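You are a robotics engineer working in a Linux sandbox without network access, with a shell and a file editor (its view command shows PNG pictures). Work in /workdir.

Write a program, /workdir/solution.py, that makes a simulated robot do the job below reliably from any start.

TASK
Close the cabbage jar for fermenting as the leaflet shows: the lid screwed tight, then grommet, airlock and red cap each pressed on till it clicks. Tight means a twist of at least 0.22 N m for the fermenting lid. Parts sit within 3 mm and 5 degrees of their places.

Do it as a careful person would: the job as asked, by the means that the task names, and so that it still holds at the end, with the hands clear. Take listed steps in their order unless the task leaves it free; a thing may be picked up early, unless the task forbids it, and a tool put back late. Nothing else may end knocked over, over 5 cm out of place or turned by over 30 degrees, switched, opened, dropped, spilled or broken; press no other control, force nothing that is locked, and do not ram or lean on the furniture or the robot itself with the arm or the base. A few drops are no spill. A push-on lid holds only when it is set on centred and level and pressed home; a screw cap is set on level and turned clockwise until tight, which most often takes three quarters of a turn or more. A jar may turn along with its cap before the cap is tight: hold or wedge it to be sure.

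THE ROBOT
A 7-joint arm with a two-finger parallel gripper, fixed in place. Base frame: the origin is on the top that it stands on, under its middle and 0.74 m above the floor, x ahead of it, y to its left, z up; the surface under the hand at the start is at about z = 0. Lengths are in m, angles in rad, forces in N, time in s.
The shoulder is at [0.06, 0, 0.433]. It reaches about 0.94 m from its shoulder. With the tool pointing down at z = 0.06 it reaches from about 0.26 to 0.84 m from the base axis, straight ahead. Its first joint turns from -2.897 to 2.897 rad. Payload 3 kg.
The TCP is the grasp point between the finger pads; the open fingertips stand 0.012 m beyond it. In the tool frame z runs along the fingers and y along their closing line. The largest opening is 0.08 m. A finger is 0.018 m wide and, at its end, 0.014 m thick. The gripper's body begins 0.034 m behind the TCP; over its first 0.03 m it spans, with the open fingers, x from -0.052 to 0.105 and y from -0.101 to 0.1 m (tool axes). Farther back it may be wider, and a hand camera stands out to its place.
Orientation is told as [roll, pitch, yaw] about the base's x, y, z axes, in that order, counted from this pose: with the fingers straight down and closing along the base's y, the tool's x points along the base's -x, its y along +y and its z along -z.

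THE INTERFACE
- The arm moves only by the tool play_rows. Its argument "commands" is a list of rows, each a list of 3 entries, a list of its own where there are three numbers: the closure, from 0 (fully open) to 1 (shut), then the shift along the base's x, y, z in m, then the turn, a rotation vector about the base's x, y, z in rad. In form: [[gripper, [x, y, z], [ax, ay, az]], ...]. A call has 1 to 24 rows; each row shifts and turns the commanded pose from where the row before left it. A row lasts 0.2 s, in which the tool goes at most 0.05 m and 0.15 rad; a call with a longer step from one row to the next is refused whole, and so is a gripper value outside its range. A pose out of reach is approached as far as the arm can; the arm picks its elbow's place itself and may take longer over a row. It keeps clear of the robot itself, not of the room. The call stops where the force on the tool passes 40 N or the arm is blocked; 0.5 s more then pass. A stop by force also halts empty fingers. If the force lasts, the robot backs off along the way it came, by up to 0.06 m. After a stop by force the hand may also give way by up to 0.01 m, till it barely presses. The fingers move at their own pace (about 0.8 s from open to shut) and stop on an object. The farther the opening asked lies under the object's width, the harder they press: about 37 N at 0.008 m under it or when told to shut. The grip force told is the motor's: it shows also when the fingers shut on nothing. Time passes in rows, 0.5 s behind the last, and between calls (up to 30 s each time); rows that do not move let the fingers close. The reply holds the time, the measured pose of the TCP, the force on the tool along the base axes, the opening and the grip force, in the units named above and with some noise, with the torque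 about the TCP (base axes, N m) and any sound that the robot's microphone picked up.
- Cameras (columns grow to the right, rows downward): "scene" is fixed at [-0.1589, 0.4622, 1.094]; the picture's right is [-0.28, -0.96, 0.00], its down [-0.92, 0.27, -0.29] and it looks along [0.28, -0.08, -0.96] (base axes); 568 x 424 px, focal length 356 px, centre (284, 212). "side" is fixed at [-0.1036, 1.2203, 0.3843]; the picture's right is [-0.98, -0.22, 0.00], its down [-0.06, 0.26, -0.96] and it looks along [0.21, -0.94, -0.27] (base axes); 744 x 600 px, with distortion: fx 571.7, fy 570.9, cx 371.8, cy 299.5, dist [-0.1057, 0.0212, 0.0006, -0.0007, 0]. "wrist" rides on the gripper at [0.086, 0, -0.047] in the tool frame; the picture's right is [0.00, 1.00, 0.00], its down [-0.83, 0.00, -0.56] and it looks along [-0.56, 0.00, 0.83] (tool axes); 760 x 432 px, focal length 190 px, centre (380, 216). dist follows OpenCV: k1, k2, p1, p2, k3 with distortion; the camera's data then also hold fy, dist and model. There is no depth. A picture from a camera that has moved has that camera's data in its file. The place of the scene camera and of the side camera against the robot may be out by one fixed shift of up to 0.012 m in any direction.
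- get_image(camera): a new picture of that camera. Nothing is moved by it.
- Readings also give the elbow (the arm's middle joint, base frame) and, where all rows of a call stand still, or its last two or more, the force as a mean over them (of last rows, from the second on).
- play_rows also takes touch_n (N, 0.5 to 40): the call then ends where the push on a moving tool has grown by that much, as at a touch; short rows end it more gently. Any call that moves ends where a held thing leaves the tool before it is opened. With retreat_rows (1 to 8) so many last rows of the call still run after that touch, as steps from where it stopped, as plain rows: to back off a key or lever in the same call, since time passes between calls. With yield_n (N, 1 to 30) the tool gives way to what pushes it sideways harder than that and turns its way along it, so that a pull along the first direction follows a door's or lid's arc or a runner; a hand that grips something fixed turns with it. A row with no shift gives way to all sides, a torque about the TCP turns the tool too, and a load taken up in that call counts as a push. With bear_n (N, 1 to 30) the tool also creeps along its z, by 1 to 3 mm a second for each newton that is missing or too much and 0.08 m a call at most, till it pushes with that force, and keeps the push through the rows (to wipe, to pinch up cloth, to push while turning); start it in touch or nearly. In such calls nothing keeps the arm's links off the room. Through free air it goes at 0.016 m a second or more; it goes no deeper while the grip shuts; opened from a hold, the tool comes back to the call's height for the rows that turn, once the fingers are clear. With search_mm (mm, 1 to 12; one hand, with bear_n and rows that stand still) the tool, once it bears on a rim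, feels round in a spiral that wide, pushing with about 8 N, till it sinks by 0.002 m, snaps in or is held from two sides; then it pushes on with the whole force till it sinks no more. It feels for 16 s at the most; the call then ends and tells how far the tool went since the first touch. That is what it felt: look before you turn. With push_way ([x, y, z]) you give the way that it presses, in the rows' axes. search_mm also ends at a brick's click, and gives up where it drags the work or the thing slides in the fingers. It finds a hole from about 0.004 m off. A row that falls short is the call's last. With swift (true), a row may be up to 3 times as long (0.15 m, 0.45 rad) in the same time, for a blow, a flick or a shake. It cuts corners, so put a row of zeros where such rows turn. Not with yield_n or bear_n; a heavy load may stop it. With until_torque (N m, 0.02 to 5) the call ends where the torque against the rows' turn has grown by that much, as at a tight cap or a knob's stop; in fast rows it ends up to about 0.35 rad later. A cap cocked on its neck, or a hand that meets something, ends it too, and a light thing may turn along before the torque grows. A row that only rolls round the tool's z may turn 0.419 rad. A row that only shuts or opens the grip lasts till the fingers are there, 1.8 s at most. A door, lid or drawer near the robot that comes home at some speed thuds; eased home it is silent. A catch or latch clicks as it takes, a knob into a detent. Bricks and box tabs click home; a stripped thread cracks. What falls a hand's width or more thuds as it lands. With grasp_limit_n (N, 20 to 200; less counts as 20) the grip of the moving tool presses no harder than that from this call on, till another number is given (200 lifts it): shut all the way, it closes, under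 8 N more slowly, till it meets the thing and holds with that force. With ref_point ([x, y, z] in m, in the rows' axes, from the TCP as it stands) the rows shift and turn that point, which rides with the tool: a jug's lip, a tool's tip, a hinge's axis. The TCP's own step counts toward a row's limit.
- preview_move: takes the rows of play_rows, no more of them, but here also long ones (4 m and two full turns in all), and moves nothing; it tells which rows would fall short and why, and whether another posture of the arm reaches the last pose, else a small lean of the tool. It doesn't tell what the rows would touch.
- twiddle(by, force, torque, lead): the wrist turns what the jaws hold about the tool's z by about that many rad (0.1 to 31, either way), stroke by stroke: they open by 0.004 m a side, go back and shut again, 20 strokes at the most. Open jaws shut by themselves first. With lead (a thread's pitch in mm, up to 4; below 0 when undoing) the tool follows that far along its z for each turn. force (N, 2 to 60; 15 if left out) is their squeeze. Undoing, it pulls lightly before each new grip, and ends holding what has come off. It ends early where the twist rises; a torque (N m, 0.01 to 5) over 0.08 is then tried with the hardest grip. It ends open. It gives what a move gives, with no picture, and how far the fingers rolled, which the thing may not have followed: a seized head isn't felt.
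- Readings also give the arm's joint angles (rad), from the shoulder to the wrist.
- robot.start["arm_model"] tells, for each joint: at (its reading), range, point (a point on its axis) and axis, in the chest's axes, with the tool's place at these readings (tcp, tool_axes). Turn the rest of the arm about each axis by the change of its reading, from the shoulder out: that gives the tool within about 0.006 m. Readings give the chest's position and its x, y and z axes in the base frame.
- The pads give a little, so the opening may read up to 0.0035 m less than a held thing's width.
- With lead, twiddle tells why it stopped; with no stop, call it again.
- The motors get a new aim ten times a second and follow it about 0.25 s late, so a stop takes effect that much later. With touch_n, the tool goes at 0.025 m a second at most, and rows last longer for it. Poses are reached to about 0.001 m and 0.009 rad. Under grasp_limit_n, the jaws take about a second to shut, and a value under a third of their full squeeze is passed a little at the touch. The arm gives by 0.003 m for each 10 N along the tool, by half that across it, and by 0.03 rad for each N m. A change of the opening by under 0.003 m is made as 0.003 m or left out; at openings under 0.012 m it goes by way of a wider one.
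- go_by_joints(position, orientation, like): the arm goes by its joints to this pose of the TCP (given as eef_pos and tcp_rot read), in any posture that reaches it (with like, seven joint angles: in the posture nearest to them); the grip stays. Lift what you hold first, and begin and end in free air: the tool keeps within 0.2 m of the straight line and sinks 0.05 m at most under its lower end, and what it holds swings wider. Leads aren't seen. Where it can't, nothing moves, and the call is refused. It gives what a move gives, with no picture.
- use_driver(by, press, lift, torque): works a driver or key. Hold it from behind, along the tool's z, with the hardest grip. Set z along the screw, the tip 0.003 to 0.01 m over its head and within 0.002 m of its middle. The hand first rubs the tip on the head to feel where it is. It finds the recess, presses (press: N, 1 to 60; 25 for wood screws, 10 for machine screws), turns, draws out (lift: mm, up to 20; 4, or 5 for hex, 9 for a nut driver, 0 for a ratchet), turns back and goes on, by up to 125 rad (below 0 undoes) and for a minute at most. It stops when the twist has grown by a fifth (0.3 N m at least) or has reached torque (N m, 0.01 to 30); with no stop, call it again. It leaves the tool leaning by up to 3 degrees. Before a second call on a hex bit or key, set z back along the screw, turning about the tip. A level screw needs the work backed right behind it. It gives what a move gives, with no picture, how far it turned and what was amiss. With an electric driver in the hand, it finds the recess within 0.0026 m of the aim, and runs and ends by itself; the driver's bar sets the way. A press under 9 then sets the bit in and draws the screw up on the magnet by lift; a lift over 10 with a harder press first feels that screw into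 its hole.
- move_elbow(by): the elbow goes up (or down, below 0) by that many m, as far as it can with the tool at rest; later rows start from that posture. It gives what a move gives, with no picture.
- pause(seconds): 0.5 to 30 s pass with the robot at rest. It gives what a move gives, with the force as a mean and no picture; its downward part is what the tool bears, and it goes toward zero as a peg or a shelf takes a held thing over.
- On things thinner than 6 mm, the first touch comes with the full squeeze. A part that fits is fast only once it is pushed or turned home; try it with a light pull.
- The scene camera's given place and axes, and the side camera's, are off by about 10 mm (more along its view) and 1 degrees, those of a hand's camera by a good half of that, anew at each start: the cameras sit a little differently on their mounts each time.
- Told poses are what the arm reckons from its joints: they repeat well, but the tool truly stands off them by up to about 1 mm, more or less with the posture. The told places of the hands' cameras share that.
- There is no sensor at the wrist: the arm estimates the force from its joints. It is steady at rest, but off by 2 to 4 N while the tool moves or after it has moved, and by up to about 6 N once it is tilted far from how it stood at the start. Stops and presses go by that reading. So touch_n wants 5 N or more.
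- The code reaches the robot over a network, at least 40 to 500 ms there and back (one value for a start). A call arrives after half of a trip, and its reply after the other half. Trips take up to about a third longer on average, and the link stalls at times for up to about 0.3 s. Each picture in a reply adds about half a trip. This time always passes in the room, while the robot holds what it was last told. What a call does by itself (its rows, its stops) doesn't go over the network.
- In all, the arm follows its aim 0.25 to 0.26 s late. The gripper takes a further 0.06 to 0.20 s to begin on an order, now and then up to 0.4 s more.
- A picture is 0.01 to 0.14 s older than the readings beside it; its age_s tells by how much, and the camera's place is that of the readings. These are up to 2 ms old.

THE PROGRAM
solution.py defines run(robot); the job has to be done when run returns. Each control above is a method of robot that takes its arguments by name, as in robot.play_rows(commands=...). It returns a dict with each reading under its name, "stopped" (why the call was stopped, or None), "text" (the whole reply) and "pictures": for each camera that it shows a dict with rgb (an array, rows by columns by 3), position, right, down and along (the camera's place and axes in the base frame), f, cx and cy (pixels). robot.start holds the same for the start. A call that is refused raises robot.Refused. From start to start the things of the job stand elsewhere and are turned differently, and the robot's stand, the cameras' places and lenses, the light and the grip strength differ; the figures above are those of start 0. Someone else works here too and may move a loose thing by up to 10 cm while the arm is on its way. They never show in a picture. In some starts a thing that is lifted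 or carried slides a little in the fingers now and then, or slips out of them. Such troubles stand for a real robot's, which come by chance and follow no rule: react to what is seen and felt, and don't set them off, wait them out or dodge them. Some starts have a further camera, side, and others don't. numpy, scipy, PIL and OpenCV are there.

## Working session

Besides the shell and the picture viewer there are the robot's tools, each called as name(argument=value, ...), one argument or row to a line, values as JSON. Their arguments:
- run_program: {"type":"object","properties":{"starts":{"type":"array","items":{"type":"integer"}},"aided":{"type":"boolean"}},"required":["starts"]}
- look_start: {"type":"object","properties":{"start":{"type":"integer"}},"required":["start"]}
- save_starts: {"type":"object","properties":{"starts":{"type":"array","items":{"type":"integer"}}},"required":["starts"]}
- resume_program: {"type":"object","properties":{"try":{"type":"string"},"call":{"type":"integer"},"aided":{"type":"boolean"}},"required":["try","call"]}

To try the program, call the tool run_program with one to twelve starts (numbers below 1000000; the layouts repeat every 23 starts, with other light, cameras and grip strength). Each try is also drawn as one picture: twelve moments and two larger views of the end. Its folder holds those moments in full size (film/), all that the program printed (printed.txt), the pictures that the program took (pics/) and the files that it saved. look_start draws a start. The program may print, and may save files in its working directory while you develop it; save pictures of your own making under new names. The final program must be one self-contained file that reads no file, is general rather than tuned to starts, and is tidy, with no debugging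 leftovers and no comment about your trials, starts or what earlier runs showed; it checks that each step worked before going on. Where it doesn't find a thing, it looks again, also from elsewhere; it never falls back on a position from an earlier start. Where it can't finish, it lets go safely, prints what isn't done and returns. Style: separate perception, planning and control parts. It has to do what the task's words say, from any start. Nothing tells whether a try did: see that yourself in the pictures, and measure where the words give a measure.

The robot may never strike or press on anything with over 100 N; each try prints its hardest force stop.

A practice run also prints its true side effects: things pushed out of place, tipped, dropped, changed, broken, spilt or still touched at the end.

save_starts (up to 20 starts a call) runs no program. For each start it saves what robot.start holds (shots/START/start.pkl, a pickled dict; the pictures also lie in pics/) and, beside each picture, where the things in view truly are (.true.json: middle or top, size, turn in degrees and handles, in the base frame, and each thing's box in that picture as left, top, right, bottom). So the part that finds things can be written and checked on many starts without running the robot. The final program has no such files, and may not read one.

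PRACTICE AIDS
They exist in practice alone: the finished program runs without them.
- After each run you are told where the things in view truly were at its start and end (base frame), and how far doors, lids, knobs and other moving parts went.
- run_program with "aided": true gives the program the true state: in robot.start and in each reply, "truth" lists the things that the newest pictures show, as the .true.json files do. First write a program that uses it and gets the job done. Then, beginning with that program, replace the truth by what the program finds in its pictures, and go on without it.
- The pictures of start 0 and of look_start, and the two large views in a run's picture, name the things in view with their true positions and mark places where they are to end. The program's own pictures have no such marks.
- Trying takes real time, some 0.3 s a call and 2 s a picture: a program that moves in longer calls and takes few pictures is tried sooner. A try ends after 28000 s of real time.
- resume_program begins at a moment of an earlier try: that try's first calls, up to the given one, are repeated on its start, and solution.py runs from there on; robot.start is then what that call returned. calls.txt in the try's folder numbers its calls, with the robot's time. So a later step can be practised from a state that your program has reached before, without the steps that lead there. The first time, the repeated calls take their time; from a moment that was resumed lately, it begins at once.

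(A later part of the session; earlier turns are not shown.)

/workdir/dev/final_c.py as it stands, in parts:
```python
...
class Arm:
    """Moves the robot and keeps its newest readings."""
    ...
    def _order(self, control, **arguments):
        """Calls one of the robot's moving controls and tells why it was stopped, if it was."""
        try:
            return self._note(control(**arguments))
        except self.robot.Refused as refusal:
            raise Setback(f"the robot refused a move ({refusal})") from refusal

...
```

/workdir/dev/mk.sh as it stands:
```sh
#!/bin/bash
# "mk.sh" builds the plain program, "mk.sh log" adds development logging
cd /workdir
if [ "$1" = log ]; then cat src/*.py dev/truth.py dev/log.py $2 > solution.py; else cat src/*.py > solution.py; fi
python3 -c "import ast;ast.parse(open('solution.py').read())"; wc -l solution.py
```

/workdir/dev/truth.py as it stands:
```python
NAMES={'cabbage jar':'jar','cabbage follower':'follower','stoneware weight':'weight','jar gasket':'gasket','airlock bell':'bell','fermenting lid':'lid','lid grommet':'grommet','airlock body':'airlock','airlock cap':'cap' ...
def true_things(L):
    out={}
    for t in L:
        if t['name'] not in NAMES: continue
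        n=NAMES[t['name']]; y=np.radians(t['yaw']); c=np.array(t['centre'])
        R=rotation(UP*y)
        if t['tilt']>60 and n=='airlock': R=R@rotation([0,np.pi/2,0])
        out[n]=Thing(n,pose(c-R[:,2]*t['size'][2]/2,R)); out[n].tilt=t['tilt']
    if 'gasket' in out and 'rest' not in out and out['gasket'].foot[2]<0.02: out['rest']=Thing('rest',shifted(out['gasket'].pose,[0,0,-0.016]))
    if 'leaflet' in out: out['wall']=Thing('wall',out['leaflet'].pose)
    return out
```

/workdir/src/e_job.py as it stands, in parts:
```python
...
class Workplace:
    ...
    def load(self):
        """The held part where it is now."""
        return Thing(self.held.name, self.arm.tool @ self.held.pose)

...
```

```bash
cd /workdir && for i in 104 103 102 100 101; do echo == $i; head -c 1000 runs/${i}_start294/printed.txt | grep -v "^start\|chest\|elbow"; done; python3 - <<'EOF'
import pickle,glob
s=pickle.load(open(sorted(glob.glob('shots/*/start.pkl'))[0],'rb'))
for j in s['arm_model']['joints'] if 'joints' in s['arm_model'] else [s['arm_model']]: print(j)
EOF
grep -n "def plan_over" -A22 src/c_tasks.py; grep -n '"lid"' src/a_world.py src/c_tasks.py
```

```text
== 104
START clock: 322.4
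eef_pos: [0.3528, -0.0898, 0.1723]
tcp_rot: [0.002, -0.004, -0.353]
contact_force: [1.3, -0.1, 1.1]
mean force: [1.31, -0.07, 1.05]
wrist_torque: [0.03, 0.07, -0.03]
gripper_width: 0.0581
finger_force: 0.2
joint angles: [-0.239, 0.005, -0.058, 3.002, 0.007, 0.131, 0.051]
fingers rolled: 6.283
strokes: 4
                                                                                                                                                 
== 103
START clock: 351.7
eef_pos: [0.353, -0.0883, 0.1698]
tcp_rot: [0.0, -0.002, 0.45]
contact_force: [1.4, -0.9, -0.8]
mean force: [1.46, -0.9, -0.87]
wrist_torque: [0.03, 0.07, -0.14]
gripper_width: 0.0585
finger_force: 0.2
joint angles: [-0.244, 0.016, -0.045, 3.0, 0.012, 0.126, -0.752]
fingers rolled: 2.967
strokes: 4
stopped: the twist at the wrist rose to the torque asked for
                                                                                     
== 102
START clock: 383.2
eef_pos: [0.3435, -0.0849, 0.1725]
tcp_rot: [-0.007, -0.002, 0.723]
contact_force: [0.6, -1.2, 0.1]
mean force: [0.18, -0.46, -0.48]
wrist_torque: [0.05, -0.08, -0.05]
gripper_width: 0.059
finger_force: 0.2
joint angles: [-0.152, -0.016, -0.15, 3.033, -0.042, 0.117, -0.983]
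fingers rolled: 3.142
strokes: 4
                                                                                                                                           
== 100
START clock: 390.9
eef_pos: [0.341, -0.0841, 0.1706]
tcp_rot: [-0.003, 0.002, 0.707]
contact_force: [-1.6, -4.2, 1.7]
wrist_torque: [0.05, -0.24, -0.04]
gripper_width: 0.0361
finger_force: 20.4
joint angles: [-0.15, -0.01, -0.15, 3.039, -0.035, 0.112, -0.97]
fingers rolled: 0.017
strokes: 3
stopped: the arm has no room for the strokes
                                                                                                                                 
== 101
START clock: 433.1
eef_pos: [0.3387, -0.0885, 0.1701]
tcp_rot: [0.002, 0.01, 0.64]
contact_force: [-6.8, -10.5, 5.0]
wrist_torque: [0.1, 0.13, -0.18]
gripper_width: 0.0
finger_force: 27.4
joint angles: [-0.155, -0.01, -0.169, 3.035, -0.07, 0.124, -0.895]
fingers rolled: 0.227
strokes: 7
stopped: the arm has no room for the strokes
                                                                                                                              
{'at': [0.25936, -0.21206, 0.0288, 2.55935, 0.00908, 0.79447, 0.28327], 'range': [[-2.86234, 2.86234], [-1.72788, 1.72788], [-2.86234, 2.86234], [0.10472, 3.03687], [-2.86234, 2.86234], [-0.57596, 3.12414], [-3.64774, 2.07694]], 'point': [[0.06, 0.0, 0.0], [0.06, 0.0, 0.0], [-0.0043, -0.0171, 0.309], [0.073, 0.0059, 0.3263], [0.3915, 0.0988, 0.116], [0.3915, 0.0988, 0.116], [0.476, 0.1232, 0.009]], 'axis': [[0.0, 0.0, 1.0], [-0.2565, 0.9665, 0.0], [-0.2034, -0.054, 0.9776], [-0.2836, 0.9589, -0.006], [0.6852, 0.1982, -0.7009], [-0.2775, 0.9607, 0.0004], [-0.0005, 0.0003, -1.0]], 'slides': [False, False, False, False, False, False, False], 'tcp': [0.4759, 0.1232, -0.091], 'tool_axes':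 [[-1.0, 0.0021, 0.0005], [0.0021, 1.0, 0.0003], [-0.0005, 0.0003, -1.0]]}
src/a_world.py:7:    "lid": [(0.0083, 0.0697, 0, 0.021), (0.0083, 0.0192, 0.021, 0.0372)],
src/a_world.py:33:ORDER = ["follower", "weight", "gasket", "lid", "grommet", "airlock", "bell", "cap"]
src/a_world.py:35:SEAT = {"follower": 0.092, "weight": 0.0975, "gasket": 0.130, "lid": 0.134,
src/c_tasks.py:19:    "lid": Handling(0.038, 0.02, 0.025, 0.140),
```

```bash
cd /workdir && cat src/c_kin.py src/c_plan.py
```

```text
# =============================================================================
# Planning
# =============================================================================

class Kinematics:
    """The arm's chain of joints and a cover of spheres for its links."""

    MARGINS = np.array([0.045, 0.045, 0.045, 0.015, 0.045, 0.045, 0.045])  # kept from the joints' limits

    def __init__(self, start):
        model = start["arm_model"]
        chest = pose(start["chest position"], Rotation.from_matrix(np.array(start["chest axes"]).T).as_matrix())
        self.reference = np.array(model["at"])
        self.low, self.high = np.array(model["range"]).T
        self.points = transform(chest, model["point"])
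        self.axes = unit(np.array(model["axis"]) @ chest[:3, :3].T)
        self.tool = chest @ pose(model["tcp"], Rotation.from_matrix(np.array(model["tool_axes"]).T).as_matrix())
        self.shoulder = self.points[0]
        self.cross = np.array([np.cross(np.eye(3), axis) for axis in self.axes])
        self.cover = self._cover_links()

    def _cover_links(self):
        """Spheres (link, centre, radius) around elbow, forearm and wrist."""
        elbow, wrist, tcp = self.points[3], self.points[4], self.tool[:3, 3]
        across_elbow, forearm, across_wrist, along_tool = self.axes[3:]
        spheres = [(3, elbow + s * across_elbow, 0.065) for s in (-0.05, 0.05)]
        spheres += [(4, wrist - s * forearm, 0.062) for s in (0.22, 0.28, 0.34)]
        spheres += [(4, wrist - s * forearm + 0.08 * across_wrist, 0.048) for s in (0, 0.05, 0.10, 0.15)]
        spheres += [(5, wrist + s * across_wrist, 0.055) for s in (0, 0.04)]
        spheres += [(5, tcp - s * along_tool, 0.052) for s in (0.17, 0.21, 0.25)]
        links, centres, radii = zip(*spheres)
        return np.array(links), np.array(centres), np.array(radii)

    def links(self, joints):
        """For each row of joint angles, how each link has moved from the reference posture."""
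        change = np.atleast_2d(joints) - self.reference
        sine, versine = np.sin(change)[..., None, None], 1 - np.cos(change)[..., None, None]
        steps = np.tile(np.eye(4), change.shape + (1, 1))
        steps[..., :3, :3] += sine * self.cross + versine * (self.cross @ self.cross)
        steps[..., :3, 3] = self.points - np.einsum("njab,jb->nja", steps[..., :3, :3], self.points)
        for joint in range(1, 7):
            steps[:, joint] = steps[:, joint - 1] @ steps[:, joint]
        return steps

    def forward(self, joints):
        return self.links(joints)[:, 6] @ self.tool

    def link_spheres(self, joints):
        index, centres, radii = self.cover
        moved = self.links(joints)[:, index]
        return np.einsum("nsab,sb->nsa", moved[..., :3, :3], centres) + moved[..., :3, 3], radii

    def solve(self, goals, seeds, rounds=40, settle=0.0, upright=True):
        """Joint angles for many tool poses at once, and how far each one misses (m).

        With settle, the arm's spare freedom keeps it off its limits and, if upright, its elbow up.
        """
        goals = np.reshape(goals, (-1, 4, 4))
        low, high = self.low + self.MARGINS, self.high - self.MARGINS
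        joints = np.clip(np.broadcast_to(seeds, (len(goals), 7)), low, high)
        for round_ in range(rounds + 1):
            links = self.links(joints)
            tools = links[:, 6] @ self.tool
            turn = rotation_vector(goals[:, :3, :3] @ tools[:, :3, :3].transpose(0, 2, 1))
            error = np.c_[goals[:, :3, 3] - tools[:, :3, 3], 0.25 * turn]
            miss = np.linalg.norm(error, axis=1)
            if round_ == rounds or (not settle and miss.max() < 1e-5):
                return joints, miss
            axes = np.einsum("njab,jb->nja", links[..., :3, :3], self.axes)
            points = np.einsum("njab,jb->nja", links[..., :3, :3], self.points) + links[..., :3, 3]
            jacobian = np.concatenate([np.cross(axes, tools[:, None, :3, 3] - points), 0.25 * axes], 2)
            wish = np.zeros_like(joints)
            if settle and round_ < rounds - 6:
                if upright:
                    wish[:, 2] = -joints[:, 2]
                    wish[:, 4] = -0.2 * joints[:, 4]
                wish += 3 * (np.maximum(low + 0.25 - joints, 0) - np.maximum(joints - high + 0.25, 0))
                wish *= settle
            step = self._step(jacobian, error, wish, miss)
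            free = ~(((joints <= low) & (step < 0)) | ((joints >= high) & (step > 0)))
            if not free.all():
                step = self._step(jacobian * free[..., None], error, wish * free, miss)
            step *= np.minimum(1, 0.4 / np.maximum(np.abs(step).max(1, keepdims=True), 1e-9))
            joints = np.clip(joints + step, low, high)

    @staticmethod
    def _step(jacobian, error, wish, miss):
        damping = (1e-5 + 0.03 * miss)[:, None, None] * np.eye(6)
        rest = error - np.einsum("nje,nj->ne", jacobian, wish)
        weights = np.linalg.solve(jacobian.transpose(0, 2, 1) @ jacobian + damping, rest[..., None])
        return wish + (jacobian @ weights)[..., 0]

    def natural(self, goals):
        """Elbow-up joint angles for many tool poses, and how far each one misses."""
        goals = np.reshape(goals, (-1, 4, 4))
        wrists = goals[:, :3, 3] - 0.2 * goals[:, :3, 2] - self.shoulder
        seeds = np.tile([0.0, 0.3, 0.0, 2.1, 0.0, 0.74, 0.0], (len(goals), 1))
        seeds[:, 0] = np.arctan2(wrists[:, 1], wrists[:, 0])
        seeded = self.forward(seeds)
        for seed, start, goal in zip(seeds, seeded, goals):
            left = (turn_onto(start[:3, 2], goal[:3, 2]) @ start[:3, :3]).T @ goal[:3, :3]
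            middle = (self.low[6] + self.high[6]) / 2
            seed[6] = middle + (np.arctan2(left[1, 0], left[0, 0]) - middle + np.pi) % (2 * np.pi) - np.pi
        return self.solve(goals, seeds, settle=0.3)

    def slack(self, joints):
        """How far the joint nearest to a limit is from it."""
        return np.minimum(joints - self.low, self.high - joints).min(-1)


def hand_spheres():
    """Rows of x, y, z, radius that cover the gripper's body, the camera and the flange."""
    spheres = [(x, y, -0.044, 0.010) for x in (-0.011, 0.011) for y in np.linspace(-0.093, 0.093, 13)]
    spheres += [(0, y, -0.070, 0.030) for y in np.linspace(-0.074, 0.074, 7)]
    spheres += [(x, y, -0.092, 0.018) for x in (-0.015, 0.015) for y in np.linspace(-0.087, 0.087, 7)]
    spheres += [(-0.042, y, z, 0.013) for y in (-0.011, 0.011) for z in (-0.054, -0.077)]
    spheres += [(0.092, 0, -0.057, 0.020), (0.068, 0, -0.073, 0.012), (0.047, 0, -0.085, 0.012)]
    spheres += [(0, y, -0.122, 0.026) for y in (-0.076, 0.076)] + [(0, 0, -0.125, 0.048)]
    return np.array(spheres)


def finger_spheres(openings):
    """For each opening, rows of x, y, z, radius that cover both fingers."""
    spheres = [(x, 0.007, z, 0.007) for x in (-0.003, 0.003) for z in (0.005, -0.005)]
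    spheres += [(0, 0.014, -0.017, 0.012), (0, 0.017, -0.028, 0.012)]
    spheres += [(x, y, 0.011, 0.001) for x in (-0.008, 0.008) for y in (0.001, 0.013)]
    finger = spheres + np.reshape(openings, (-1, 1, 1)) * (0, 0.5, 0, 0)
    return np.hstack([finger, finger * (1, -1, 1, 1)])


def lowest_point(tool, spheres):
    return float((transform(tool, spheres[:, :3])[:, 2] - spheres[:, 3]).min())


def part_spheres(name):
    """Small spheres along the rims of a round part, in its own axes."""
    spheres = []
    for _, outer, bottom, top in TUBES[name]:
        size = min(0.004, (top - bottom) / 2)
        for height in np.linspace(bottom + size, top - size, 1 + int((top - bottom) / 0.012)):
            ring = circle(outer - size, height, int(np.clip(outer / 0.003, 4, 24)))
            spheres.append(np.c_[ring, np.full(len(ring), size)])
    return np.vstack(spheres)


@dataclass(eq=False)
class Move:
    """A tool pose to work at, entered in a straight line from `rise` above it and `back` behind the fingers."""
    tool: np.ndarray
    opening: float
    rise: float = 0.0
    cost: float = 0.0
    hold: object = None
    back: float = 0.0
    entry_joints: np.ndarray = None

    @property
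    def way_out(self):
        return UP * self.rise - self.tool[:3, 2] * self.back

    @property
    def entry(self):
        return shifted(self.tool, self.way_out)


class Planner:
    """Finds postures and paths that keep clear of the things on the table and of the stand."""

    LEAST_ROOM = 0.003
    TRANSIT_ROOM, DROOP_ROOM = 0.025, 0.05  # the latter for the gasket, which may hang lower than it was seen
    # Changes of the seven joints that lead from the usual posture to one with the wrist swung round,
    # and to one with the elbow swung out, which reaches nearer to the shoulder.
    WRIST_SWINGS = [(0, 0, 0, 0, roll, 0.6, -roll) for roll in (-2.6, -1.8, 1.8, 2.6)]
    ELBOW_SWINGS = [(-1.1 * side, -0.5, 1.4 * side, -0.1, 1.1 * side, 0.4, -0.75 * side) for side in (-1, 1)]

    def __init__(self, kinematics, things):
        self.arm = kinematics
        self.things = things
        self.body = hand_spheres()
        self.bumps = []  # tool poses that the hand has failed to get to

    def supposing(self, thing):
        """A planner for the same table with one thing placed anew."""
        return Planner(self.arm, {**self.things, thing.name: thing})

    def distance(self, points, skip=()):
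        distances = [thing_distance(points, thing) for name, thing in self.things.items() if name not in skip]
        return np.min(distances + [stand_distance(points), box_distance(points, PLATE_GUARD)], axis=0)

    def _sweep(self, tools, spheres, skip=(), table_weight=1.0):
        centres = spheres[..., :3] @ tools[:, :3, :3].transpose(0, 2, 1) + tools[:, None, :3, 3]
        shoulder = np.linalg.norm(centres - self.arm.shoulder, axis=-1) - SHOULDER_RADIUS
        around = np.minimum(self.distance(centres, skip), shoulder) - spheres[..., 3]
        return np.minimum(around, table_weight * (centres[..., 2] - spheres[..., 3])).min(1)

    def _tool_room(self, tools, openings, touching=()):
        """Free room around the hand. At work, the fingers may come near the table and what they touch."""
        fingers = self._sweep(tools, finger_spheres(openings), touching, 4.0 if touching else 1.0)
        return np.minimum(self._sweep(tools, self.body, table_weight=1.5), fingers * (2 if touching else 1))

    def _link_room(self, joints):
        centres, radii = self.arm.link_spheres(joints)
        return (np.minimum(self.distance(centres), centres[..., 2]) - radii).min(1)

    def carry_room(self, tools, opening, held):
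        """Free room around the hand and what it holds."""
        room = self._tool_room(tools, opening)
        if held is None:
            return room
        load = part_spheres(held.name)
        load[:, :3] = transform(held.pose, load[:, :3])
        return np.minimum(room, self._sweep(tools, load))

    def _transit_room(self, joints, opening, held):
        return np.minimum(self.carry_room(self.arm.forward(joints), opening, held), self._link_room(joints))

    def rank(self, moves, touching=(), swing=False):
        """The moves that the arm can make, the cheapest first, each with its posture."""
        moves, room = np.array(moves, object), np.full(len(moves), np.inf)
        for share in np.linspace(0, 1, 5):
            if len(moves):
                tools = np.array([shifted(move.tool, share * move.way_out) for move in moves])
                room = np.minimum(room, self._tool_room(tools, [move.opening for move in moves], touching))
                moves, room = moves[room >= self.LEAST_ROOM], room[room >= self.LEAST_ROOM]
        if not len(moves):
            return []
        tools = [move.tool for move in moves]
        usual, miss = self.arm.natural(tools)
        ranked = self._feasible(moves, room, usual, miss)
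        too_near = not ranked and usual[:, 3].max() > self.arm.high[3] - 0.06
        for change in self.WRIST_SWINGS * swing + self.ELBOW_SWINGS * bool(too_near):
            joints, miss = self.arm.solve(tools, usual + change, settle=0.1, upright=False)
            ranked += self._feasible(moves, room, joints, miss, surcharge=1.0)
        for move, bump in product(ranked, self.bumps):
            shift, turn = pose_gap(move.tool, bump)
            move.cost += 5 * np.exp(-shift @ shift / 0.06 ** 2 - turn @ turn / 0.8 ** 2)
        return sorted(ranked, key=lambda move: move.cost)

    def _feasible(self, moves, room, joints, miss, surcharge=0.0):
        """The moves that these postures serve, each charged for being cramped, stretched or near a joint's limit."""
        raised, raised_miss = self.arm.solve([move.entry for move in moves], joints, rounds=15)
        room = np.minimum(room, np.minimum(self._link_room(joints), self._link_room(raised)) - 0.005)
        slack = np.minimum(self.arm.slack(joints), self.arm.slack(raised))
        stretch = np.maximum(1.0 - np.minimum(joints[:, 3], raised[:, 3]), 0)
        costs = (3 * np.maximum(1 - room / 0.018, 0) ** 2 + 2 * np.maximum(1 - slack / 0.25, 0) ** 2 + 3 * stretch
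                 + 0.3 * np.abs(joints[:, 2]) + 0.15 * np.abs(joints[:, 4]) + surcharge)
        good = (np.maximum(miss, raised_miss) < 3e-4) & (room >= self.LEAST_ROOM)
        good &= np.abs(raised - joints).max(1) < 0.7
        return [replace(move, cost=move.cost + cost, entry_joints=posture)
                for move, cost, posture in zip(moves[good], costs[good], raised[good])]

    def route(self, start, goal, opening, held=None, variant=0):
        """Postures that lead from one posture to another with room to spare, or None; each variant differs."""
        ends = np.array([start, goal])
        end_room = self._transit_room(ends, opening, held)
        end_room = np.minimum(0.7 * end_room, end_room - 0.001)
        ample = self.DROOP_ROOM if held and held.name == "gasket" and variant < 2 else self.TRANSIT_ROOM

        def clear(a, b):
            postures = np.linspace(a, b, 4 + int(np.abs(b - a).max() / 0.025))
            away = np.linalg.norm(postures[:, None] - ends, axis=2)
            wanted = np.minimum((end_room + 0.035 * away).min(1), ample)
            return all((self._transit_room(postures[i::4], opening, held) >= wanted[i::4]).all() for i in range(4))

        tools = self.arm.forward(ends)
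        outward = (tools[:, :3, 3] - self.arm.shoulder) * (1, 1, 0)
        pulls = {0: (0, 0.5, 1), 1: (1,)}.get(variant, ())
        for pull, height in product(pulls, np.arange(0.08, 0.5, 0.04)):
            steps = pull * (EASY_REACH * unit(outward) - outward) + np.outer((height - tools[:, 2, 3]).clip(0), UP)
            raised = self.arm.solve([shifted(tool, step) for tool, step in zip(tools, steps)], ends)[0]
            path = [start, *raised[np.linalg.norm(steps, axis=1) > 0.002], goal]
            if all(clear(a, b) for a, b in pairwise(path)):
                return path[1:]
        return self._explore(start, goal, clear, np.random.default_rng(variant))

    def _explore(self, start, goal, clear, random):
        """Grows a tree of clear paths from each end until the two meet."""
        trees = [[[start]], [[goal]]]
        for round_ in range(400):
            grown, other = trees[round_ % 2], trees[1 - round_ % 2]
            aim = start + random.uniform() * (goal - start) + random.normal((0, -0.3, 0, -0.3, 0, 0, 0), 0.5)
            aim = aim.clip(self.arm.low + 0.1, self.arm.high - 0.1)
            branch = min(grown, key=lambda path: np.linalg.norm(path[-1] - aim))
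            tip = branch[-1] + (aim - branch[-1]) * min(1, 0.6 / np.linalg.norm(aim - branch[-1]))
            if clear(branch[-1], tip):
                grown.append(branch + [tip])
                across = min(other, key=lambda path: np.linalg.norm(path[-1] - tip))
                if clear(tip, across[-1]):
                    path = grown[-1] + across[::-1]
                    return self._shortened(path[::-1] if round_ % 2 else path, clear)
        return None

    def _shortened(self, path, clear):
        """The postures of a path after its first, without those that can be left out."""
        if len(path) == 1:
            return []
        farthest = next(index for index in range(len(path) - 1, 0, -1) if index == 1 or clear(path[0], path[index]))
        return [path[farthest]] + self._shortened(path[farthest:], clear)
```

```bash
cd /workdir && python3 - <<'EOF'
import glob,re,collections
C=collections.Counter()
for d in sorted(glob.glob('runs/*_start*')):
    n=int(d.split('/')[1][:3])
    if n<70 or n>99: continue
    try: L=[l.split() for l in open(d+'/calls.txt')]
    except: continue
    L=[l for l in L if len(l)>=4 and l[0].isdigit()]
    du=[round(float(l[1])-float(L[i-1][1])) for i,l in enumerate(L) if l[3]=='twiddle']
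    if not du: continue
    s=int(d.split('start')[1])
    C[len(du)]+=1
    if len(du)!=3 or du[-1]>20: print(d,'layout',s%23,du)
print(C)
EOF
```

```text
runs/070_start200 layout 16 [32, 19, 29, 29, 9]
runs/071_start200 layout 16 [31]
runs/072_start200 layout 16 [31, 28]
runs/073_start200 layout 16 [31, 28, 27, 53]
runs/087_start231 layout 1 [31, 28, 39]
runs/092_start254 layout 1 [32, 30, 27]
runs/096_start269 layout 16 [21, 28, 10, 21]
runs/099_start284 layout 8 [31, 29, 21, 16]
runs/099_start294 layout 18 [31, 27, 29, 5, 39]
Counter({3: 98, 4: 3, 5: 2, 1: 1, 2: 1})
```

```bash
cd /workdir && cat src/c_tasks.py | sed -n 1,60p; grep -n "def plan_over" -A16 src/c_*.py
```

```text
@dataclass(frozen=True)
class Handling:
    """How a part is handled."""
    width: float      # across the grip
    squeeze: float    # how far the jaws are asked to go under that; soft and thin parts are held gently
    tips: float       # height of the fingertips over the part's lower end
    rest: float       # height of that end over the table on the jar, before it is screwed or pressed on
    fall: float = 0   # how far above that it is let go, where the fingers cannot follow it

    @property
    def let_go(self):
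        return self.rest + self.fall


HANDLING = {
    "follower": Handling(0.0155, 0.02, 0.025, 0.092),
    "weight": Handling(0.040, 0.02, 0.017, 0.0975),
    "gasket": Handling(0.007, 0.02, -0.005, 0.130, fall=0.028),
    "lid": Handling(0.038, 0.02, 0.025, 0.140),
    "grommet": Handling(0.025, 0.007, 0.009, 0.163),
    "airlock": Handling(0.036, 0.003, 0.056, 0.163),
    "bell": Handling(0.021, 0.003, 0.026, 0.190, fall=0.028),
    "cap": Handling(0.042, 0.003, 0.003, 0.233, fall=0.0025),
}
# The push fits, and the opening with which the fingertips press each of them home.
PRESSED = {"grommet": 0.012, "airlock": 0.022, "cap": 0.0}
GASKET_MIDLINE = 0.0685
FINGERTIP, HALF_FINGER = 0.012, 0.009
SPARE, NARROW_SPARE = 0.020, 0.012
PICK_RISE = 0.07
EASY_COST, DETOUR_COST = 2.0, 1.0


def leaning_tool(position, azimuth, lean=0.0):
    """The tool pointing down, its camera behind it when facing the azimuth; lean swings the fingers forward."""
    return pose(position, rotation(UP * azimuth) @ rotation([0, -lean, 0]) @ TOOL_DOWN)


@dataclass(eq=False)
class Hold:
    """A way to hold a part: the tool's pose in the part's axes and the width between the pads."""
    tool: np.ndarray
    width: float


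def holds_from_above(thing, leans):
    """Holds on an upright part by its sides, or on the gasket by its wall."""
    name, holds = thing.name, {}
    tips = max(HANDLING[name].tips, 0.001 - thing.foot[2])
    for lean in np.radians(leans):
        height = tips + 0.006 * np.cos(lean) + HALF_FINGER * abs(np.sin(lean))
        for side in (-GASKET_MIDLINE, GASKET_MIDLINE) if name == "gasket" else (0,):
            tool = leaning_tool([0, side, height], 0, lean) @ pose(UP * (0.006 - FINGERTIP))
            holds[Hold(tool, HANDLING[name].width)] = 2 * abs(lean)
    return holds


def holds_across(name, leans, shares, depth, skew=0.0):
    """Holds across a lying part, with the fingertips so deep beyond its axis."""
    width = HANDLING[name].width / np.cos(skew) + 2 * HALF_FINGER * abs(np.tan(skew))
src/c_views.py:19:def plan_overview(planner, bearing, opening):
src/c_views.py-20-    """Views in many directions over the table, which show how the camera sits on the hand."""
src/c_views.py-21-    stations = [(0.5, -100, -20), (0.5, -50, 0), (0.55, 0, -30), (0.5, 50, 0), (0.5, 100, -20), (0.42, 0, 10)]
src/c_views.py-22-    return [plan_view(planner, bearing, reach, 0.34, yaw, lean, opening) for reach, yaw, lean in stations]
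src/c_views.py-23-
src/c_views.py-24-
src/c_views.py-25-def plan_close_views(planner, point, height, yaws, opening):
src/c_views.py-26-    """Views down on a point from several sides."""
src/c_views.py-27-    reach = np.clip(np.hypot(*point[:2]), 0.36, 0.78)
src/c_views.py-28-    return [plan_view(planner, bearing_of(point), reach, height, yaw, -12, opening) for yaw in yaws]
src/c_views.py-29-
src/c_views.py-30-
src/c_views.py-31-def plan_end_view(planner, thing, opening):
src/c_views.py-32-    """Ranked moves to look at either end of a lying part."""
src/c_views.py-33-    return planner.rank([Move(leaning_tool(thing.middle + UP * height, bearing_of(end * thing.axis), lean), opening,
src/c_views.py-34-                              cost=20 * height - 2 * lean)
src/c_views.py-35-                         for end in (-1, 1) for height in (0.04, 0.05, 0.07) for lean in (0.15, 0.3, 0.45, 0.6)])
--
src/c_views.py:50:def plan_over(planner, thing, height, opening):
src/c_views.py-51-    """Ranked moves of the upright tool onto a part's axis, with the fingertips so high over its lower end."""
src/c_views.py-52-    place = thing.foot + thing.axis * (height + FINGERTIP)
src/c_views.py-53-    return planner.rank([Move(leaning_tool(place, azimuth), opening, 0.03) for azimuth in ALL_ROUND], [thing.name])
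src/c_views.py-54-
src/c_views.py-55-
```

```bash
cd /workdir && for d in 096_start269 092_start254 087_start231 070_start200 073_start200 096_start271 092_start248; do echo == $d; awk '/^screw_lid/{f=1} f{print} /^take grommet/{if(f)exit}' runs/$d/printed.txt | cut -c1-170 | head -24; done
```

```text
== 096_start269
screw_lid t 535.2 [ 0.3429 -0.1956  0.237 ]
   stop t 549.2 [0.343, -0.1954, 0.1743] [-0.7, 1.7, 2.8] stopped in row 12: the force on the tool changed by as much as was ask
   stop t 572.8 [0.3432, -0.1949, 0.1706] [-1.4, 0.8, 2.1] stopped in row 5: the force on the tool changed by as much as was aske
   stop t 601.6 [0.3433, -0.195, 0.1718] [-1.3, 0.9, 0.3] the twist at the wrist rose to the torque asked for
   stop t 603.6 [0.343, -0.1949, 0.1685] [-1.7, 0.0, 1.5] stopped in row 6: the force on the tool changed by as much as was aske
   stop t 617.2 [0.3421, -0.1933, 0.1684] [-1.4, 1.7, 3.4] stopped in row 8: the force on the tool changed by as much as was aske
   stop t 639.4 [0.3427, -0.1908, 0.1711] [0.8, 1.4, 0.6] the twist at the wrist rose to the torque asked for
   stop t 641.3 [0.3428, -0.1904, 0.1684] [-0.2, 1.6, 1.8] stopped in row 5: the force on the tool changed by as much as was aske
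press_home lid t 644.3 [ 0.3426 -0.1907  0.2006]
take grommet t 644.3 [ 0.3426 -0.1907  0.2006]
== 092_start254
screw_lid t 390.2 [0.3839 0.2539 0.2371]
   stop t 400.9 [0.3839, 0.2546, 0.1745] [1.8, -0.3, 3.0] stopped in row 12: the force on the tool changed by as much as was ask
   stop t 435.1 [0.3831, 0.254, 0.1706] [0.2, 0.5, 1.3] stopped in row 6: the force on the tool changed by as much as was aske
   stop t 465.5 [0.3836, 0.2524, 0.1723] [-0.4, 1.7, 0.5] the twist at the wrist rose to the torque asked for
   stop t 467.4 [0.384, 0.2523, 0.1688] [-0.4, 1.0, 1.9] stopped in row 6: the force on the tool changed by as much as was aske
   stop t 495.0 [0.3824, 0.2527, 0.1714] [-0.9, 1.3, 1.2] the twist at the wrist rose to the torque asked for
   stop t 496.7 [0.382, 0.2527, 0.1686] [0.6, 1.6, 2.2] stopped in row 5: the force on the tool changed by as much as was aske
press_home lid t 499.5 [0.3815 0.2528 0.2014]
take grommet t 499.5 [0.3815 0.2528 0.2014]
== 087_start231
screw_lid t 401.9 [0.3853 0.2541 0.2372]
   stop t 413.6 [0.3843, 0.2532, 0.1739] [0.1, 2.3, 0.7] stopped in row 12: the force on the tool changed by as much as was ask
   stop t 447.6 [0.3841, 0.2532, 0.1701] [-2.0, 1.3, 2.1] stopped in row 7: the force on the tool changed by as much as was aske
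   stop t 476.1 [0.3833, 0.2534, 0.1706] [0.2, 2.8, -1.2] the twist at the wrist rose to the torque asked for
   stop t 477.7 [0.3833, 0.2536, 0.1681] [-0.2, 1.4, 0.3] stopped in row 5: the force on the tool changed by as much as was aske
   stop t 517.7 [0.3829, 0.2535, 0.171] [-0.8, 2.5, 0.9] the twist at the wrist rose to the torque asked for
   stop t 519.3 [0.3828, 0.2533, 0.1682] [1.0, 2.4, 3.3] stopped in row 5: the force on the tool changed by as much as was aske
press_home lid t 522.0 [0.383  0.2532 0.2014]
take grommet t 522.0 [0.383  0.2532 0.2014]
== 070_start200
== 073_start200
== 096_start271
screw_lid t 411.3 [ 0.4041 -0.1023  0.2372]
   stop t 426.8 [0.3525, -0.0894, 0.1738] [0.4, 0.4, 0.6] stopped in row 12: the force on the tool changed by as much as was ask
   stop t 458.7 [0.3532, -0.0892, 0.1699] [-0.2, 0.4, 1.8] stopped in row 6: the force on the tool changed by as much as was aske
   stop t 495.1 [0.3523, -0.0888, 0.1709] [0.2, 0.4, 0.2] the twist at the wrist rose to the torque asked for
   stop t 497.1 [0.3526, -0.0891, 0.1678] [-0.2, 1.3, 0.6] stopped in row 6: the force on the tool changed by as much as was aske
   stop t 510.9 [0.3519, -0.0881, 0.1699] [-1.4, 0.9, 1.4] the twist at the wrist rose to the torque asked for
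   stop t 512.7 [0.3518, -0.0881, 0.1682] [-0.9, 0.7, 2.8] stopped in row 5: the force on the tool changed by as much as was aske
press_home lid t 515.6 [ 0.3518 -0.0883  0.2005]
take grommet t 515.6 [ 0.3518 -0.0883  0.2005]
== 092_start248
screw_lid t 303.8 [ 0.4035 -0.1029  0.2375]
   stop t 318.6 [0.3531, -0.0902, 0.174] [0.3, -0.1, 1.5] stopped in row 12: the force on the tool changed by as much as was ask
   stop t 351.0 [0.3536, -0.0899, 0.1705] [1.4, 0.6, 0.4] stopped in row 5: the force on the tool changed by as much as was aske
   stop t 378.6 [0.3532, -0.0903, 0.1702] [1.2, -0.9, -1.0] the twist at the wrist rose to the torque asked for
   stop t 380.4 [0.3529, -0.0902, 0.1683] [1.9, 0.4, -0.7] stopped in row 5: the force on the tool changed by as much as was aske
   stop t 394.2 [0.3528, -0.0901, 0.1712] [1.2, 0.6, -0.9] the twist at the wrist rose to the torque asked for
   stop t 396.0 [0.3526, -0.0899, 0.1685] [-0.4, 0.5, 1.1] stopped in row 5: the force on the tool changed by as much as was aske
press_home lid t 398.8 [ 0.3529 -0.0901  0.2007]
take grommet t 398.8 [ 0.3529 -0.0901  0.2007]
```

```bash
cd /workdir && cat > /tmp/probe_tw.py <<'EOF'
def run(robot):
    arm=Arm(robot)
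    def show(tag):
        r=arm.reply
        o=robot.get_image(camera='wrist'); T={NAMES.get(t['name']):t for t in o.get('truth',[])}
        print(tag,'t',r['clock'],r['eef_pos'],r['tcp_rot'][2],r['wrist_torque'],r.get('fingers rolled'),r.get('strokes'),(r['stopped'] or '')[:45],{k:(T[k]['centre'],T[k]['yaw'],T[k]['tilt']) for k in ('jar','lid') if k in T})
    show('start')
    for force,by in [(15,0.5),(15,0.5),(40,0.5),(40,0.5),(40,0.5),(60,0.5),(60,0.5),(25,0.5),(25,0.5)]:
        arm._order(robot.twiddle,by=by,force=force,torque=0.36,lead=4.0)
        show('tw %d %.1f'%(force,by))
    print(' '*1900+'.')
EOF
dev/mk.sh log /tmp/probe_tw.py
```

```text
2270 solution.py
```

resume_program(
  try="099_start294",
  call=204,
  aided=true,
)

```text
start 294: the program ran to its end; ended at 485 s after 19 calls; force stops 0; side effects: none; picture: runs/105_start294/film.png
truly, at the start (base frame, m): cabbage jar middle [0.353, -0.09, 0.075], turned 144.0 degrees; cabbage follower middle [0.565, 0.129, 0.023], turned -103.0 degrees; stoneware weight middle [0.473, 0.311, 0.014], turned -81.0 degrees; jar gasket middle [0.691, -0.084, 0.018], turned -166.0 degrees; airlock bell middle [0.028, -0.218, 0.018], turned -110.0 degrees; fermenting lid middle [0.281, -0.303, 0.019], turned 110.0 degrees; lid grommet middle [0.459, -0.227, 0.009], turned 1.0 degrees; airlock body middle [0.326, 0.128, 0.018], turned 148.0 degrees; airlock cap middle [0.067, -0.322, 0.006], turned -3.0 degrees; gasket rest middle [0.691, -0.084, 0.008], turned -166.0 degrees
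truly, at the end (base frame, m): cabbage jar middle [0.35, -0.081, 0.075], turned 49.0 degrees; cabbage follower middle [0.351, -0.081, 0.115], turned 132.0 degrees; stoneware weight middle [0.35, -0.082, 0.111], turned 116.0 degrees; jar gasket middle [0.351, -0.081, 0.132], turned 139.0 degrees; airlock bell middle [0.028, -0.218, 0.018], turned -110.0 degrees; fermenting lid middle [0.35, -0.081, 0.153], turned -135.0 degrees; lid grommet middle [0.459, -0.227, 0.009], turned 1.0 degrees; airlock body middle [0.326, 0.128, 0.018], turned 148.0 degrees; airlock cap middle [0.067, -0.322, 0.006], turned -3.0 degrees; airlock block middle [0.177, -0.191, 0.012], turned -135.0 degrees; gasket rest middle [0.691, -0.083, 0.008], turned -166.0 degrees; sauerkraut leaflet middle [0.399, -0.51, 0.133], turned -130.0 degrees
wrist rose to the torque ask {'jar': ([0.35, -0.083, 0.075], 62.0, 0), 'lid': ([0.35, -0.083, 0.153], -120.0, 0)}
tw 25 0.5 t 464.3 [0.3486, -0.0915, 0.171] -1.819 [0.01, 0.13, -0.06] 0.506 2  {'jar': ([0.351, -0.081, 0.075], 51.0, 0), 'lid': ([0.351, -0.081, 0.153], -134.0, 0)}
   stop t 485.1 [0.3544, -0.0889, 0.171] [0.5, -0.7, 0.4] the twist at the wrist rose to the torque asked for
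tw 25 0.5 t 485.1 [0.3544, -0.0889, 0.171] -1.086 [0.02, 0.02, 0.03] 0.017 2 the twist at the wrist rose to the torque ask {'jar': ([0.35, -0.081, 0.075], 49.0, 0), 'lid': ([0.35, -0.081, 0.153], -135.0, 0)}
                                                                                                                                                                                                                                                                                                                                                                                                                                                                                                                                                                                                                                                                                                                                                                                                                                                                                                                                                                                                                                                                                                                                                                                                                                                                                                                                                                                                                                                                                                                                                                                                                                                                                                                                                                                                                                                                                                                                                                            .
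```

```bash
cd /workdir && grep -v "^   stop" $(ls -d runs/* | tail -1)/printed.txt | cut -c1-260
```

```text
start t 353.9 [0.3527, -0.0883, 0.1707] 0.448 [-0.01, 0.11, -0.26] None None  {'jar': ([0.351, -0.089, 0.075], 144.0, 0), 'lid': ([0.351, -0.089, 0.153], -41.0, 0)}
tw 15 0.5 t 367.9 [0.3522, -0.0886, 0.1704] -0.077 [0.03, 0.1, -0.1] 0.506 2  {'jar': ([0.35, -0.089, 0.075], 141.0, 0), 'lid': ([0.35, -0.089, 0.153], -43.0, 0)}
tw 15 0.5 t 374.8 [0.3521, -0.0896, 0.1706] -0.574 [0.0, 0.13, -0.1] 0.506 1  {'jar': ([0.35, -0.088, 0.075], 140.0, 0), 'lid': ([0.35, -0.088, 0.153], -45.0, 0)}
tw 40 0.5 t 387.5 [0.3531, -0.0905, 0.1704] -0.701 [0.03, 0.12, -0.09] 0.035 2 the twist at the wrist rose to the torque ask {'jar': ([0.35, -0.088, 0.075], 129.0, 0), 'lid': ([0.35, -0.088, 0.153], -55.0, 0)}
tw 40 0.5 t 401.4 [0.3513, -0.0912, 0.1702] -1.045 [0.13, 0.13, -0.06] 0.332 2 the twist at the wrist rose to the torque ask {'jar': ([0.348, -0.087, 0.075], 111.0, 0), 'lid': ([0.348, -0.087, 0.153], -74.0, 0)}
tw 40 0.5 t 414.6 [0.3501, -0.0924, 0.1709] -1.534 [0.03, 0.17, -0.14] 0.506 2  {'jar': ([0.35, -0.085, 0.075], 86.0, 0), 'lid': ([0.35, -0.085, 0.153], -99.0, 0)}
tw 60 0.5 t 437.3 [0.3519, -0.091, 0.1707] -1.269 [0.12, 0.13, -0.14] 0.332 2 the twist at the wrist rose to the torque ask {'jar': ([0.35, -0.084, 0.075], 68.0, 0), 'lid': ([0.35, -0.084, 0.153], -116.0, 0)}
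tw 60 0.5 t 450.5 [0.3518, -0.0908, 0.1704] -1.323 [-0.11, 0.04, -0.06] 0.017 2 the twist at the wrist rose to the torque ask {'jar': ([0.35, -0.083, 0.075], 62.0, 0), 'lid': ([0.35, -0.083, 0.153], -120.0, 0)}
tw 25 0.5 t 464.3 [0.3486, -0.0915, 0.171] -1.819 [0.01, 0.13, -0.06] 0.506 2  {'jar': ([0.351, -0.081, 0.075], 51.0, 0), 'lid': ([0.351, -0.081, 0.153], -134.0, 0)}
tw 25 0.5 t 485.1 [0.3544, -0.0889, 0.171] -1.086 [0.02, 0.02, 0.03] 0.017 2 the twist at the wrist rose to the torque ask {'jar': ([0.35, -0.081, 0.075], 49.0, 0), 'lid': ([0.35, -0.081, 0.153], -135.0, 0)}
                                                                                                                                                                                                                                                                    
```

```bash
cd /workdir && cat > /tmp/probe_tw.py <<'EOF'
def run(robot):
    arm=Arm(robot)
    def show(tag):
        r=arm.reply
        o=robot.get_image(camera='wrist'); T={NAMES.get(t['name']):t for t in o.get('truth',[])}
        print(tag,'t',r['clock'],r['eef_pos'],r['tcp_rot'][2],r['wrist_torque'],r.get('fingers rolled'),r.get('strokes'),(r['stopped'] or '')[:32],{k:(T[k]['centre'],T[k]['yaw']) for k in ('jar','lid') if k in T},'rel',(T['jar']['yaw']-T['lid']['yaw'])%360 if 'jar' in T and 'lid' in T else None)
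    show('start')
    for force,by in [(40,0.5)]*12:
        arm._order(robot.twiddle,by=by,force=force,torque=0.3,lead=4.0)
        show('tw %d %.1f'%(force,by))
    print(' '*1900+'.')
EOF
dev/mk.sh log /tmp/probe_tw.py
```

```text
2270 solution.py
```

resume_program(
  try="099_start294",
  call=201,
  aided=true,
)

```text
start 294: the program ran to its end; ended at 465 s after 25 calls; force stops 0; side effects: none; picture: runs/106_start294/film.png
truly, at the start (base frame, m): cabbage jar middle [0.353, -0.09, 0.075], turned 144.0 degrees; cabbage follower middle [0.565, 0.129, 0.023], turned -103.0 degrees; stoneware weight middle [0.473, 0.311, 0.014], turned -81.0 degrees; jar gasket middle [0.691, -0.084, 0.018], turned -166.0 degrees; airlock bell middle [0.028, -0.218, 0.018], turned -110.0 degrees; fermenting lid middle [0.281, -0.303, 0.019], turned 110.0 degrees; lid grommet middle [0.459, -0.227, 0.009], turned 1.0 degrees; airlock body middle [0.326, 0.128, 0.018], turned 148.0 degrees; airlock cap middle [0.067, -0.322, 0.006], turned -3.0 degrees; gasket rest middle [0.691, -0.084, 0.008], turned -166.0 degrees
truly, at the end (base frame, m): cabbage jar middle [0.352, -0.089, 0.075], turned 98.0 degrees; cabbage follower middle [0.353, -0.089, 0.115], turned -180.0 degrees; stoneware weight middle [0.353, -0.089, 0.111], turned 164.0 degrees; jar gasket middle [0.353, -0.089, 0.132], turned -172.0 degrees; airlock bell middle [0.028, -0.218, 0.018], turned -110.0 degrees; fermenting lid middle [0.352, -0.089, 0.153], turned -83.0 degrees; lid grommet middle [0.459, -0.227, 0.009], turned 1.0 degrees; airlock body middle [0.326, 0.128, 0.018], turned 148.0 degrees; airlock cap middle [0.067, -0.322, 0.006], turned -3.0 degrees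; airlock block middle [0.177, -0.191, 0.012], turned -135.0 degrees; gasket rest middle [0.691, -0.083, 0.008], turned -166.0 degrees; sauerkraut leaflet middle [0.399, -0.51, 0.133], turned -130.0 degrees
0904, 0.1709] [1.6, -0.6, 0.3] the twist at the wrist rose to the torque asked for
tw 40 0.5 t 452.8 [0.353, -0.0904, 0.1709] -1.184 [0.03, 0.07, -0.14] 0.297 2 the twist at the wrist rose to t {'jar': ([0.353, -0.089, 0.075], 101.0), 'lid': ([0.353, -0.089, 0.153], -83.0)} rel 184.0
   stop t 465.2 [0.3525, -0.0905, 0.1704] [1.1, -1.4, 0.2] the twist at the wrist rose to the torque asked for
tw 40 0.5 t 465.2 [0.3525, -0.0905, 0.1704] -1.188 [0.07, 0.12, -0.04] 0.017 2 the twist at the wrist rose to t {'jar': ([0.352, -0.089, 0.075], 98.0), 'lid': ([0.352, -0.089, 0.153], -83.0)} rel 181.0
                                                                                                                                                                                                                                                                                                                                                                                                                                                                                                                                                                                                                                                                                                                                                                                                                                                                                                                                                                                                                                                                                                                                                                                                                                                                                                                                                                                                                                                                                                                                                                                                                                                           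                                                                                                                                                                                                                                                                                                                 .
```

resume_program(
  try="099_start284",
  call=198,
  aided=true,
)

```text
start 284: the program ran to its end; ended at 507 s after 25 calls; force stops 0; side effects: none; picture: runs/107_start284/film.png
truly, at the start (base frame, m): cabbage jar middle [0.312, 0.211, 0.075], turned -96.0 degrees; cabbage follower middle [0.111, 0.304, 0.023], turned -75.0 degrees; stoneware weight middle [0.266, 0.59, 0.014], turned -105.0 degrees; jar gasket middle [0.424, 0.464, 0.018], turned -84.0 degrees; airlock bell middle [0.281, -0.156, 0.018], turned 53.0 degrees; fermenting lid middle [0.377, 0.035, 0.019], turned -95.0 degrees; lid grommet middle [0.22, -0.211, 0.009], turned -138.0 degrees; airlock body middle [0.452, 0.205, 0.018], turned -119.0 degrees; airlock cap middle [0.434, -0.127, 0.006], turned -17.0 degrees; gasket rest middle [0.424, 0.464, 0.008], turned -84.0 degrees
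truly, at the end (base frame, m): cabbage jar middle [0.311, 0.211, 0.075], turned -100.0 degrees; cabbage follower middle [0.311, 0.211, 0.115], turned -119.0 degrees; stoneware weight middle [0.312, 0.211, 0.111], turned -139.0 degrees; jar gasket middle [0.312, 0.211, 0.132], turned -107.0 degrees; airlock bell middle [0.281, -0.156, 0.018], turned 53.0 degrees; fermenting lid middle [0.311, 0.211, 0.153], turned 123.0 degrees; lid grommet middle [0.22, -0.211, 0.009], turned -138.0 degrees; airlock body middle [0.452, 0.205, 0.018], turned -119.0 degrees; airlock cap middle [0.434, -0.127, 0.006], turned -17.0 degrees; airlock block middle [0.26, -0.01, 0.012], turned -90.0 degrees; gasket rest middle [0.424, 0.464, 0.008], turned -84.0 degrees
[0.3105, 0.2107, 0.169] [0.9, 0.2, 2.2] the twist at the wrist rose to the torque asked for
tw 40 0.5 t 492.9 [0.3105, 0.2107, 0.169] -0.152 [0.01, 0.14, 0.04] 0.035 2 the twist at the wrist rose to t {'jar': ([0.312, 0.211, 0.075], -97.0), 'lid': ([0.312, 0.211, 0.153], 126.0)} rel 137.0
   stop t 506.1 [0.3101, 0.21, 0.1688] [-0.4, 1.5, 1.3] the twist at the wrist rose to the torque asked for
tw 40 0.5 t 506.1 [0.3101, 0.21, 0.1688] -0.197 [-0.09, 0.06, -0.16] 0.017 2 the twist at the wrist rose to t {'jar': ([0.311, 0.211, 0.075], -100.0), 'lid': ([0.311, 0.211, 0.153], 123.0)} rel 137.0
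                                                                                                                                                                                                                                                                                                                                                                                                                                                                                                                                                                                                                                                                                                                                                                                                                                                                                                                                                                                                                                                                                                                                                                                                                                                                                                                                                                                                                                                                                                                                                                                                                                                                                                                                                                                                                                                                                                                                                                            .
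```

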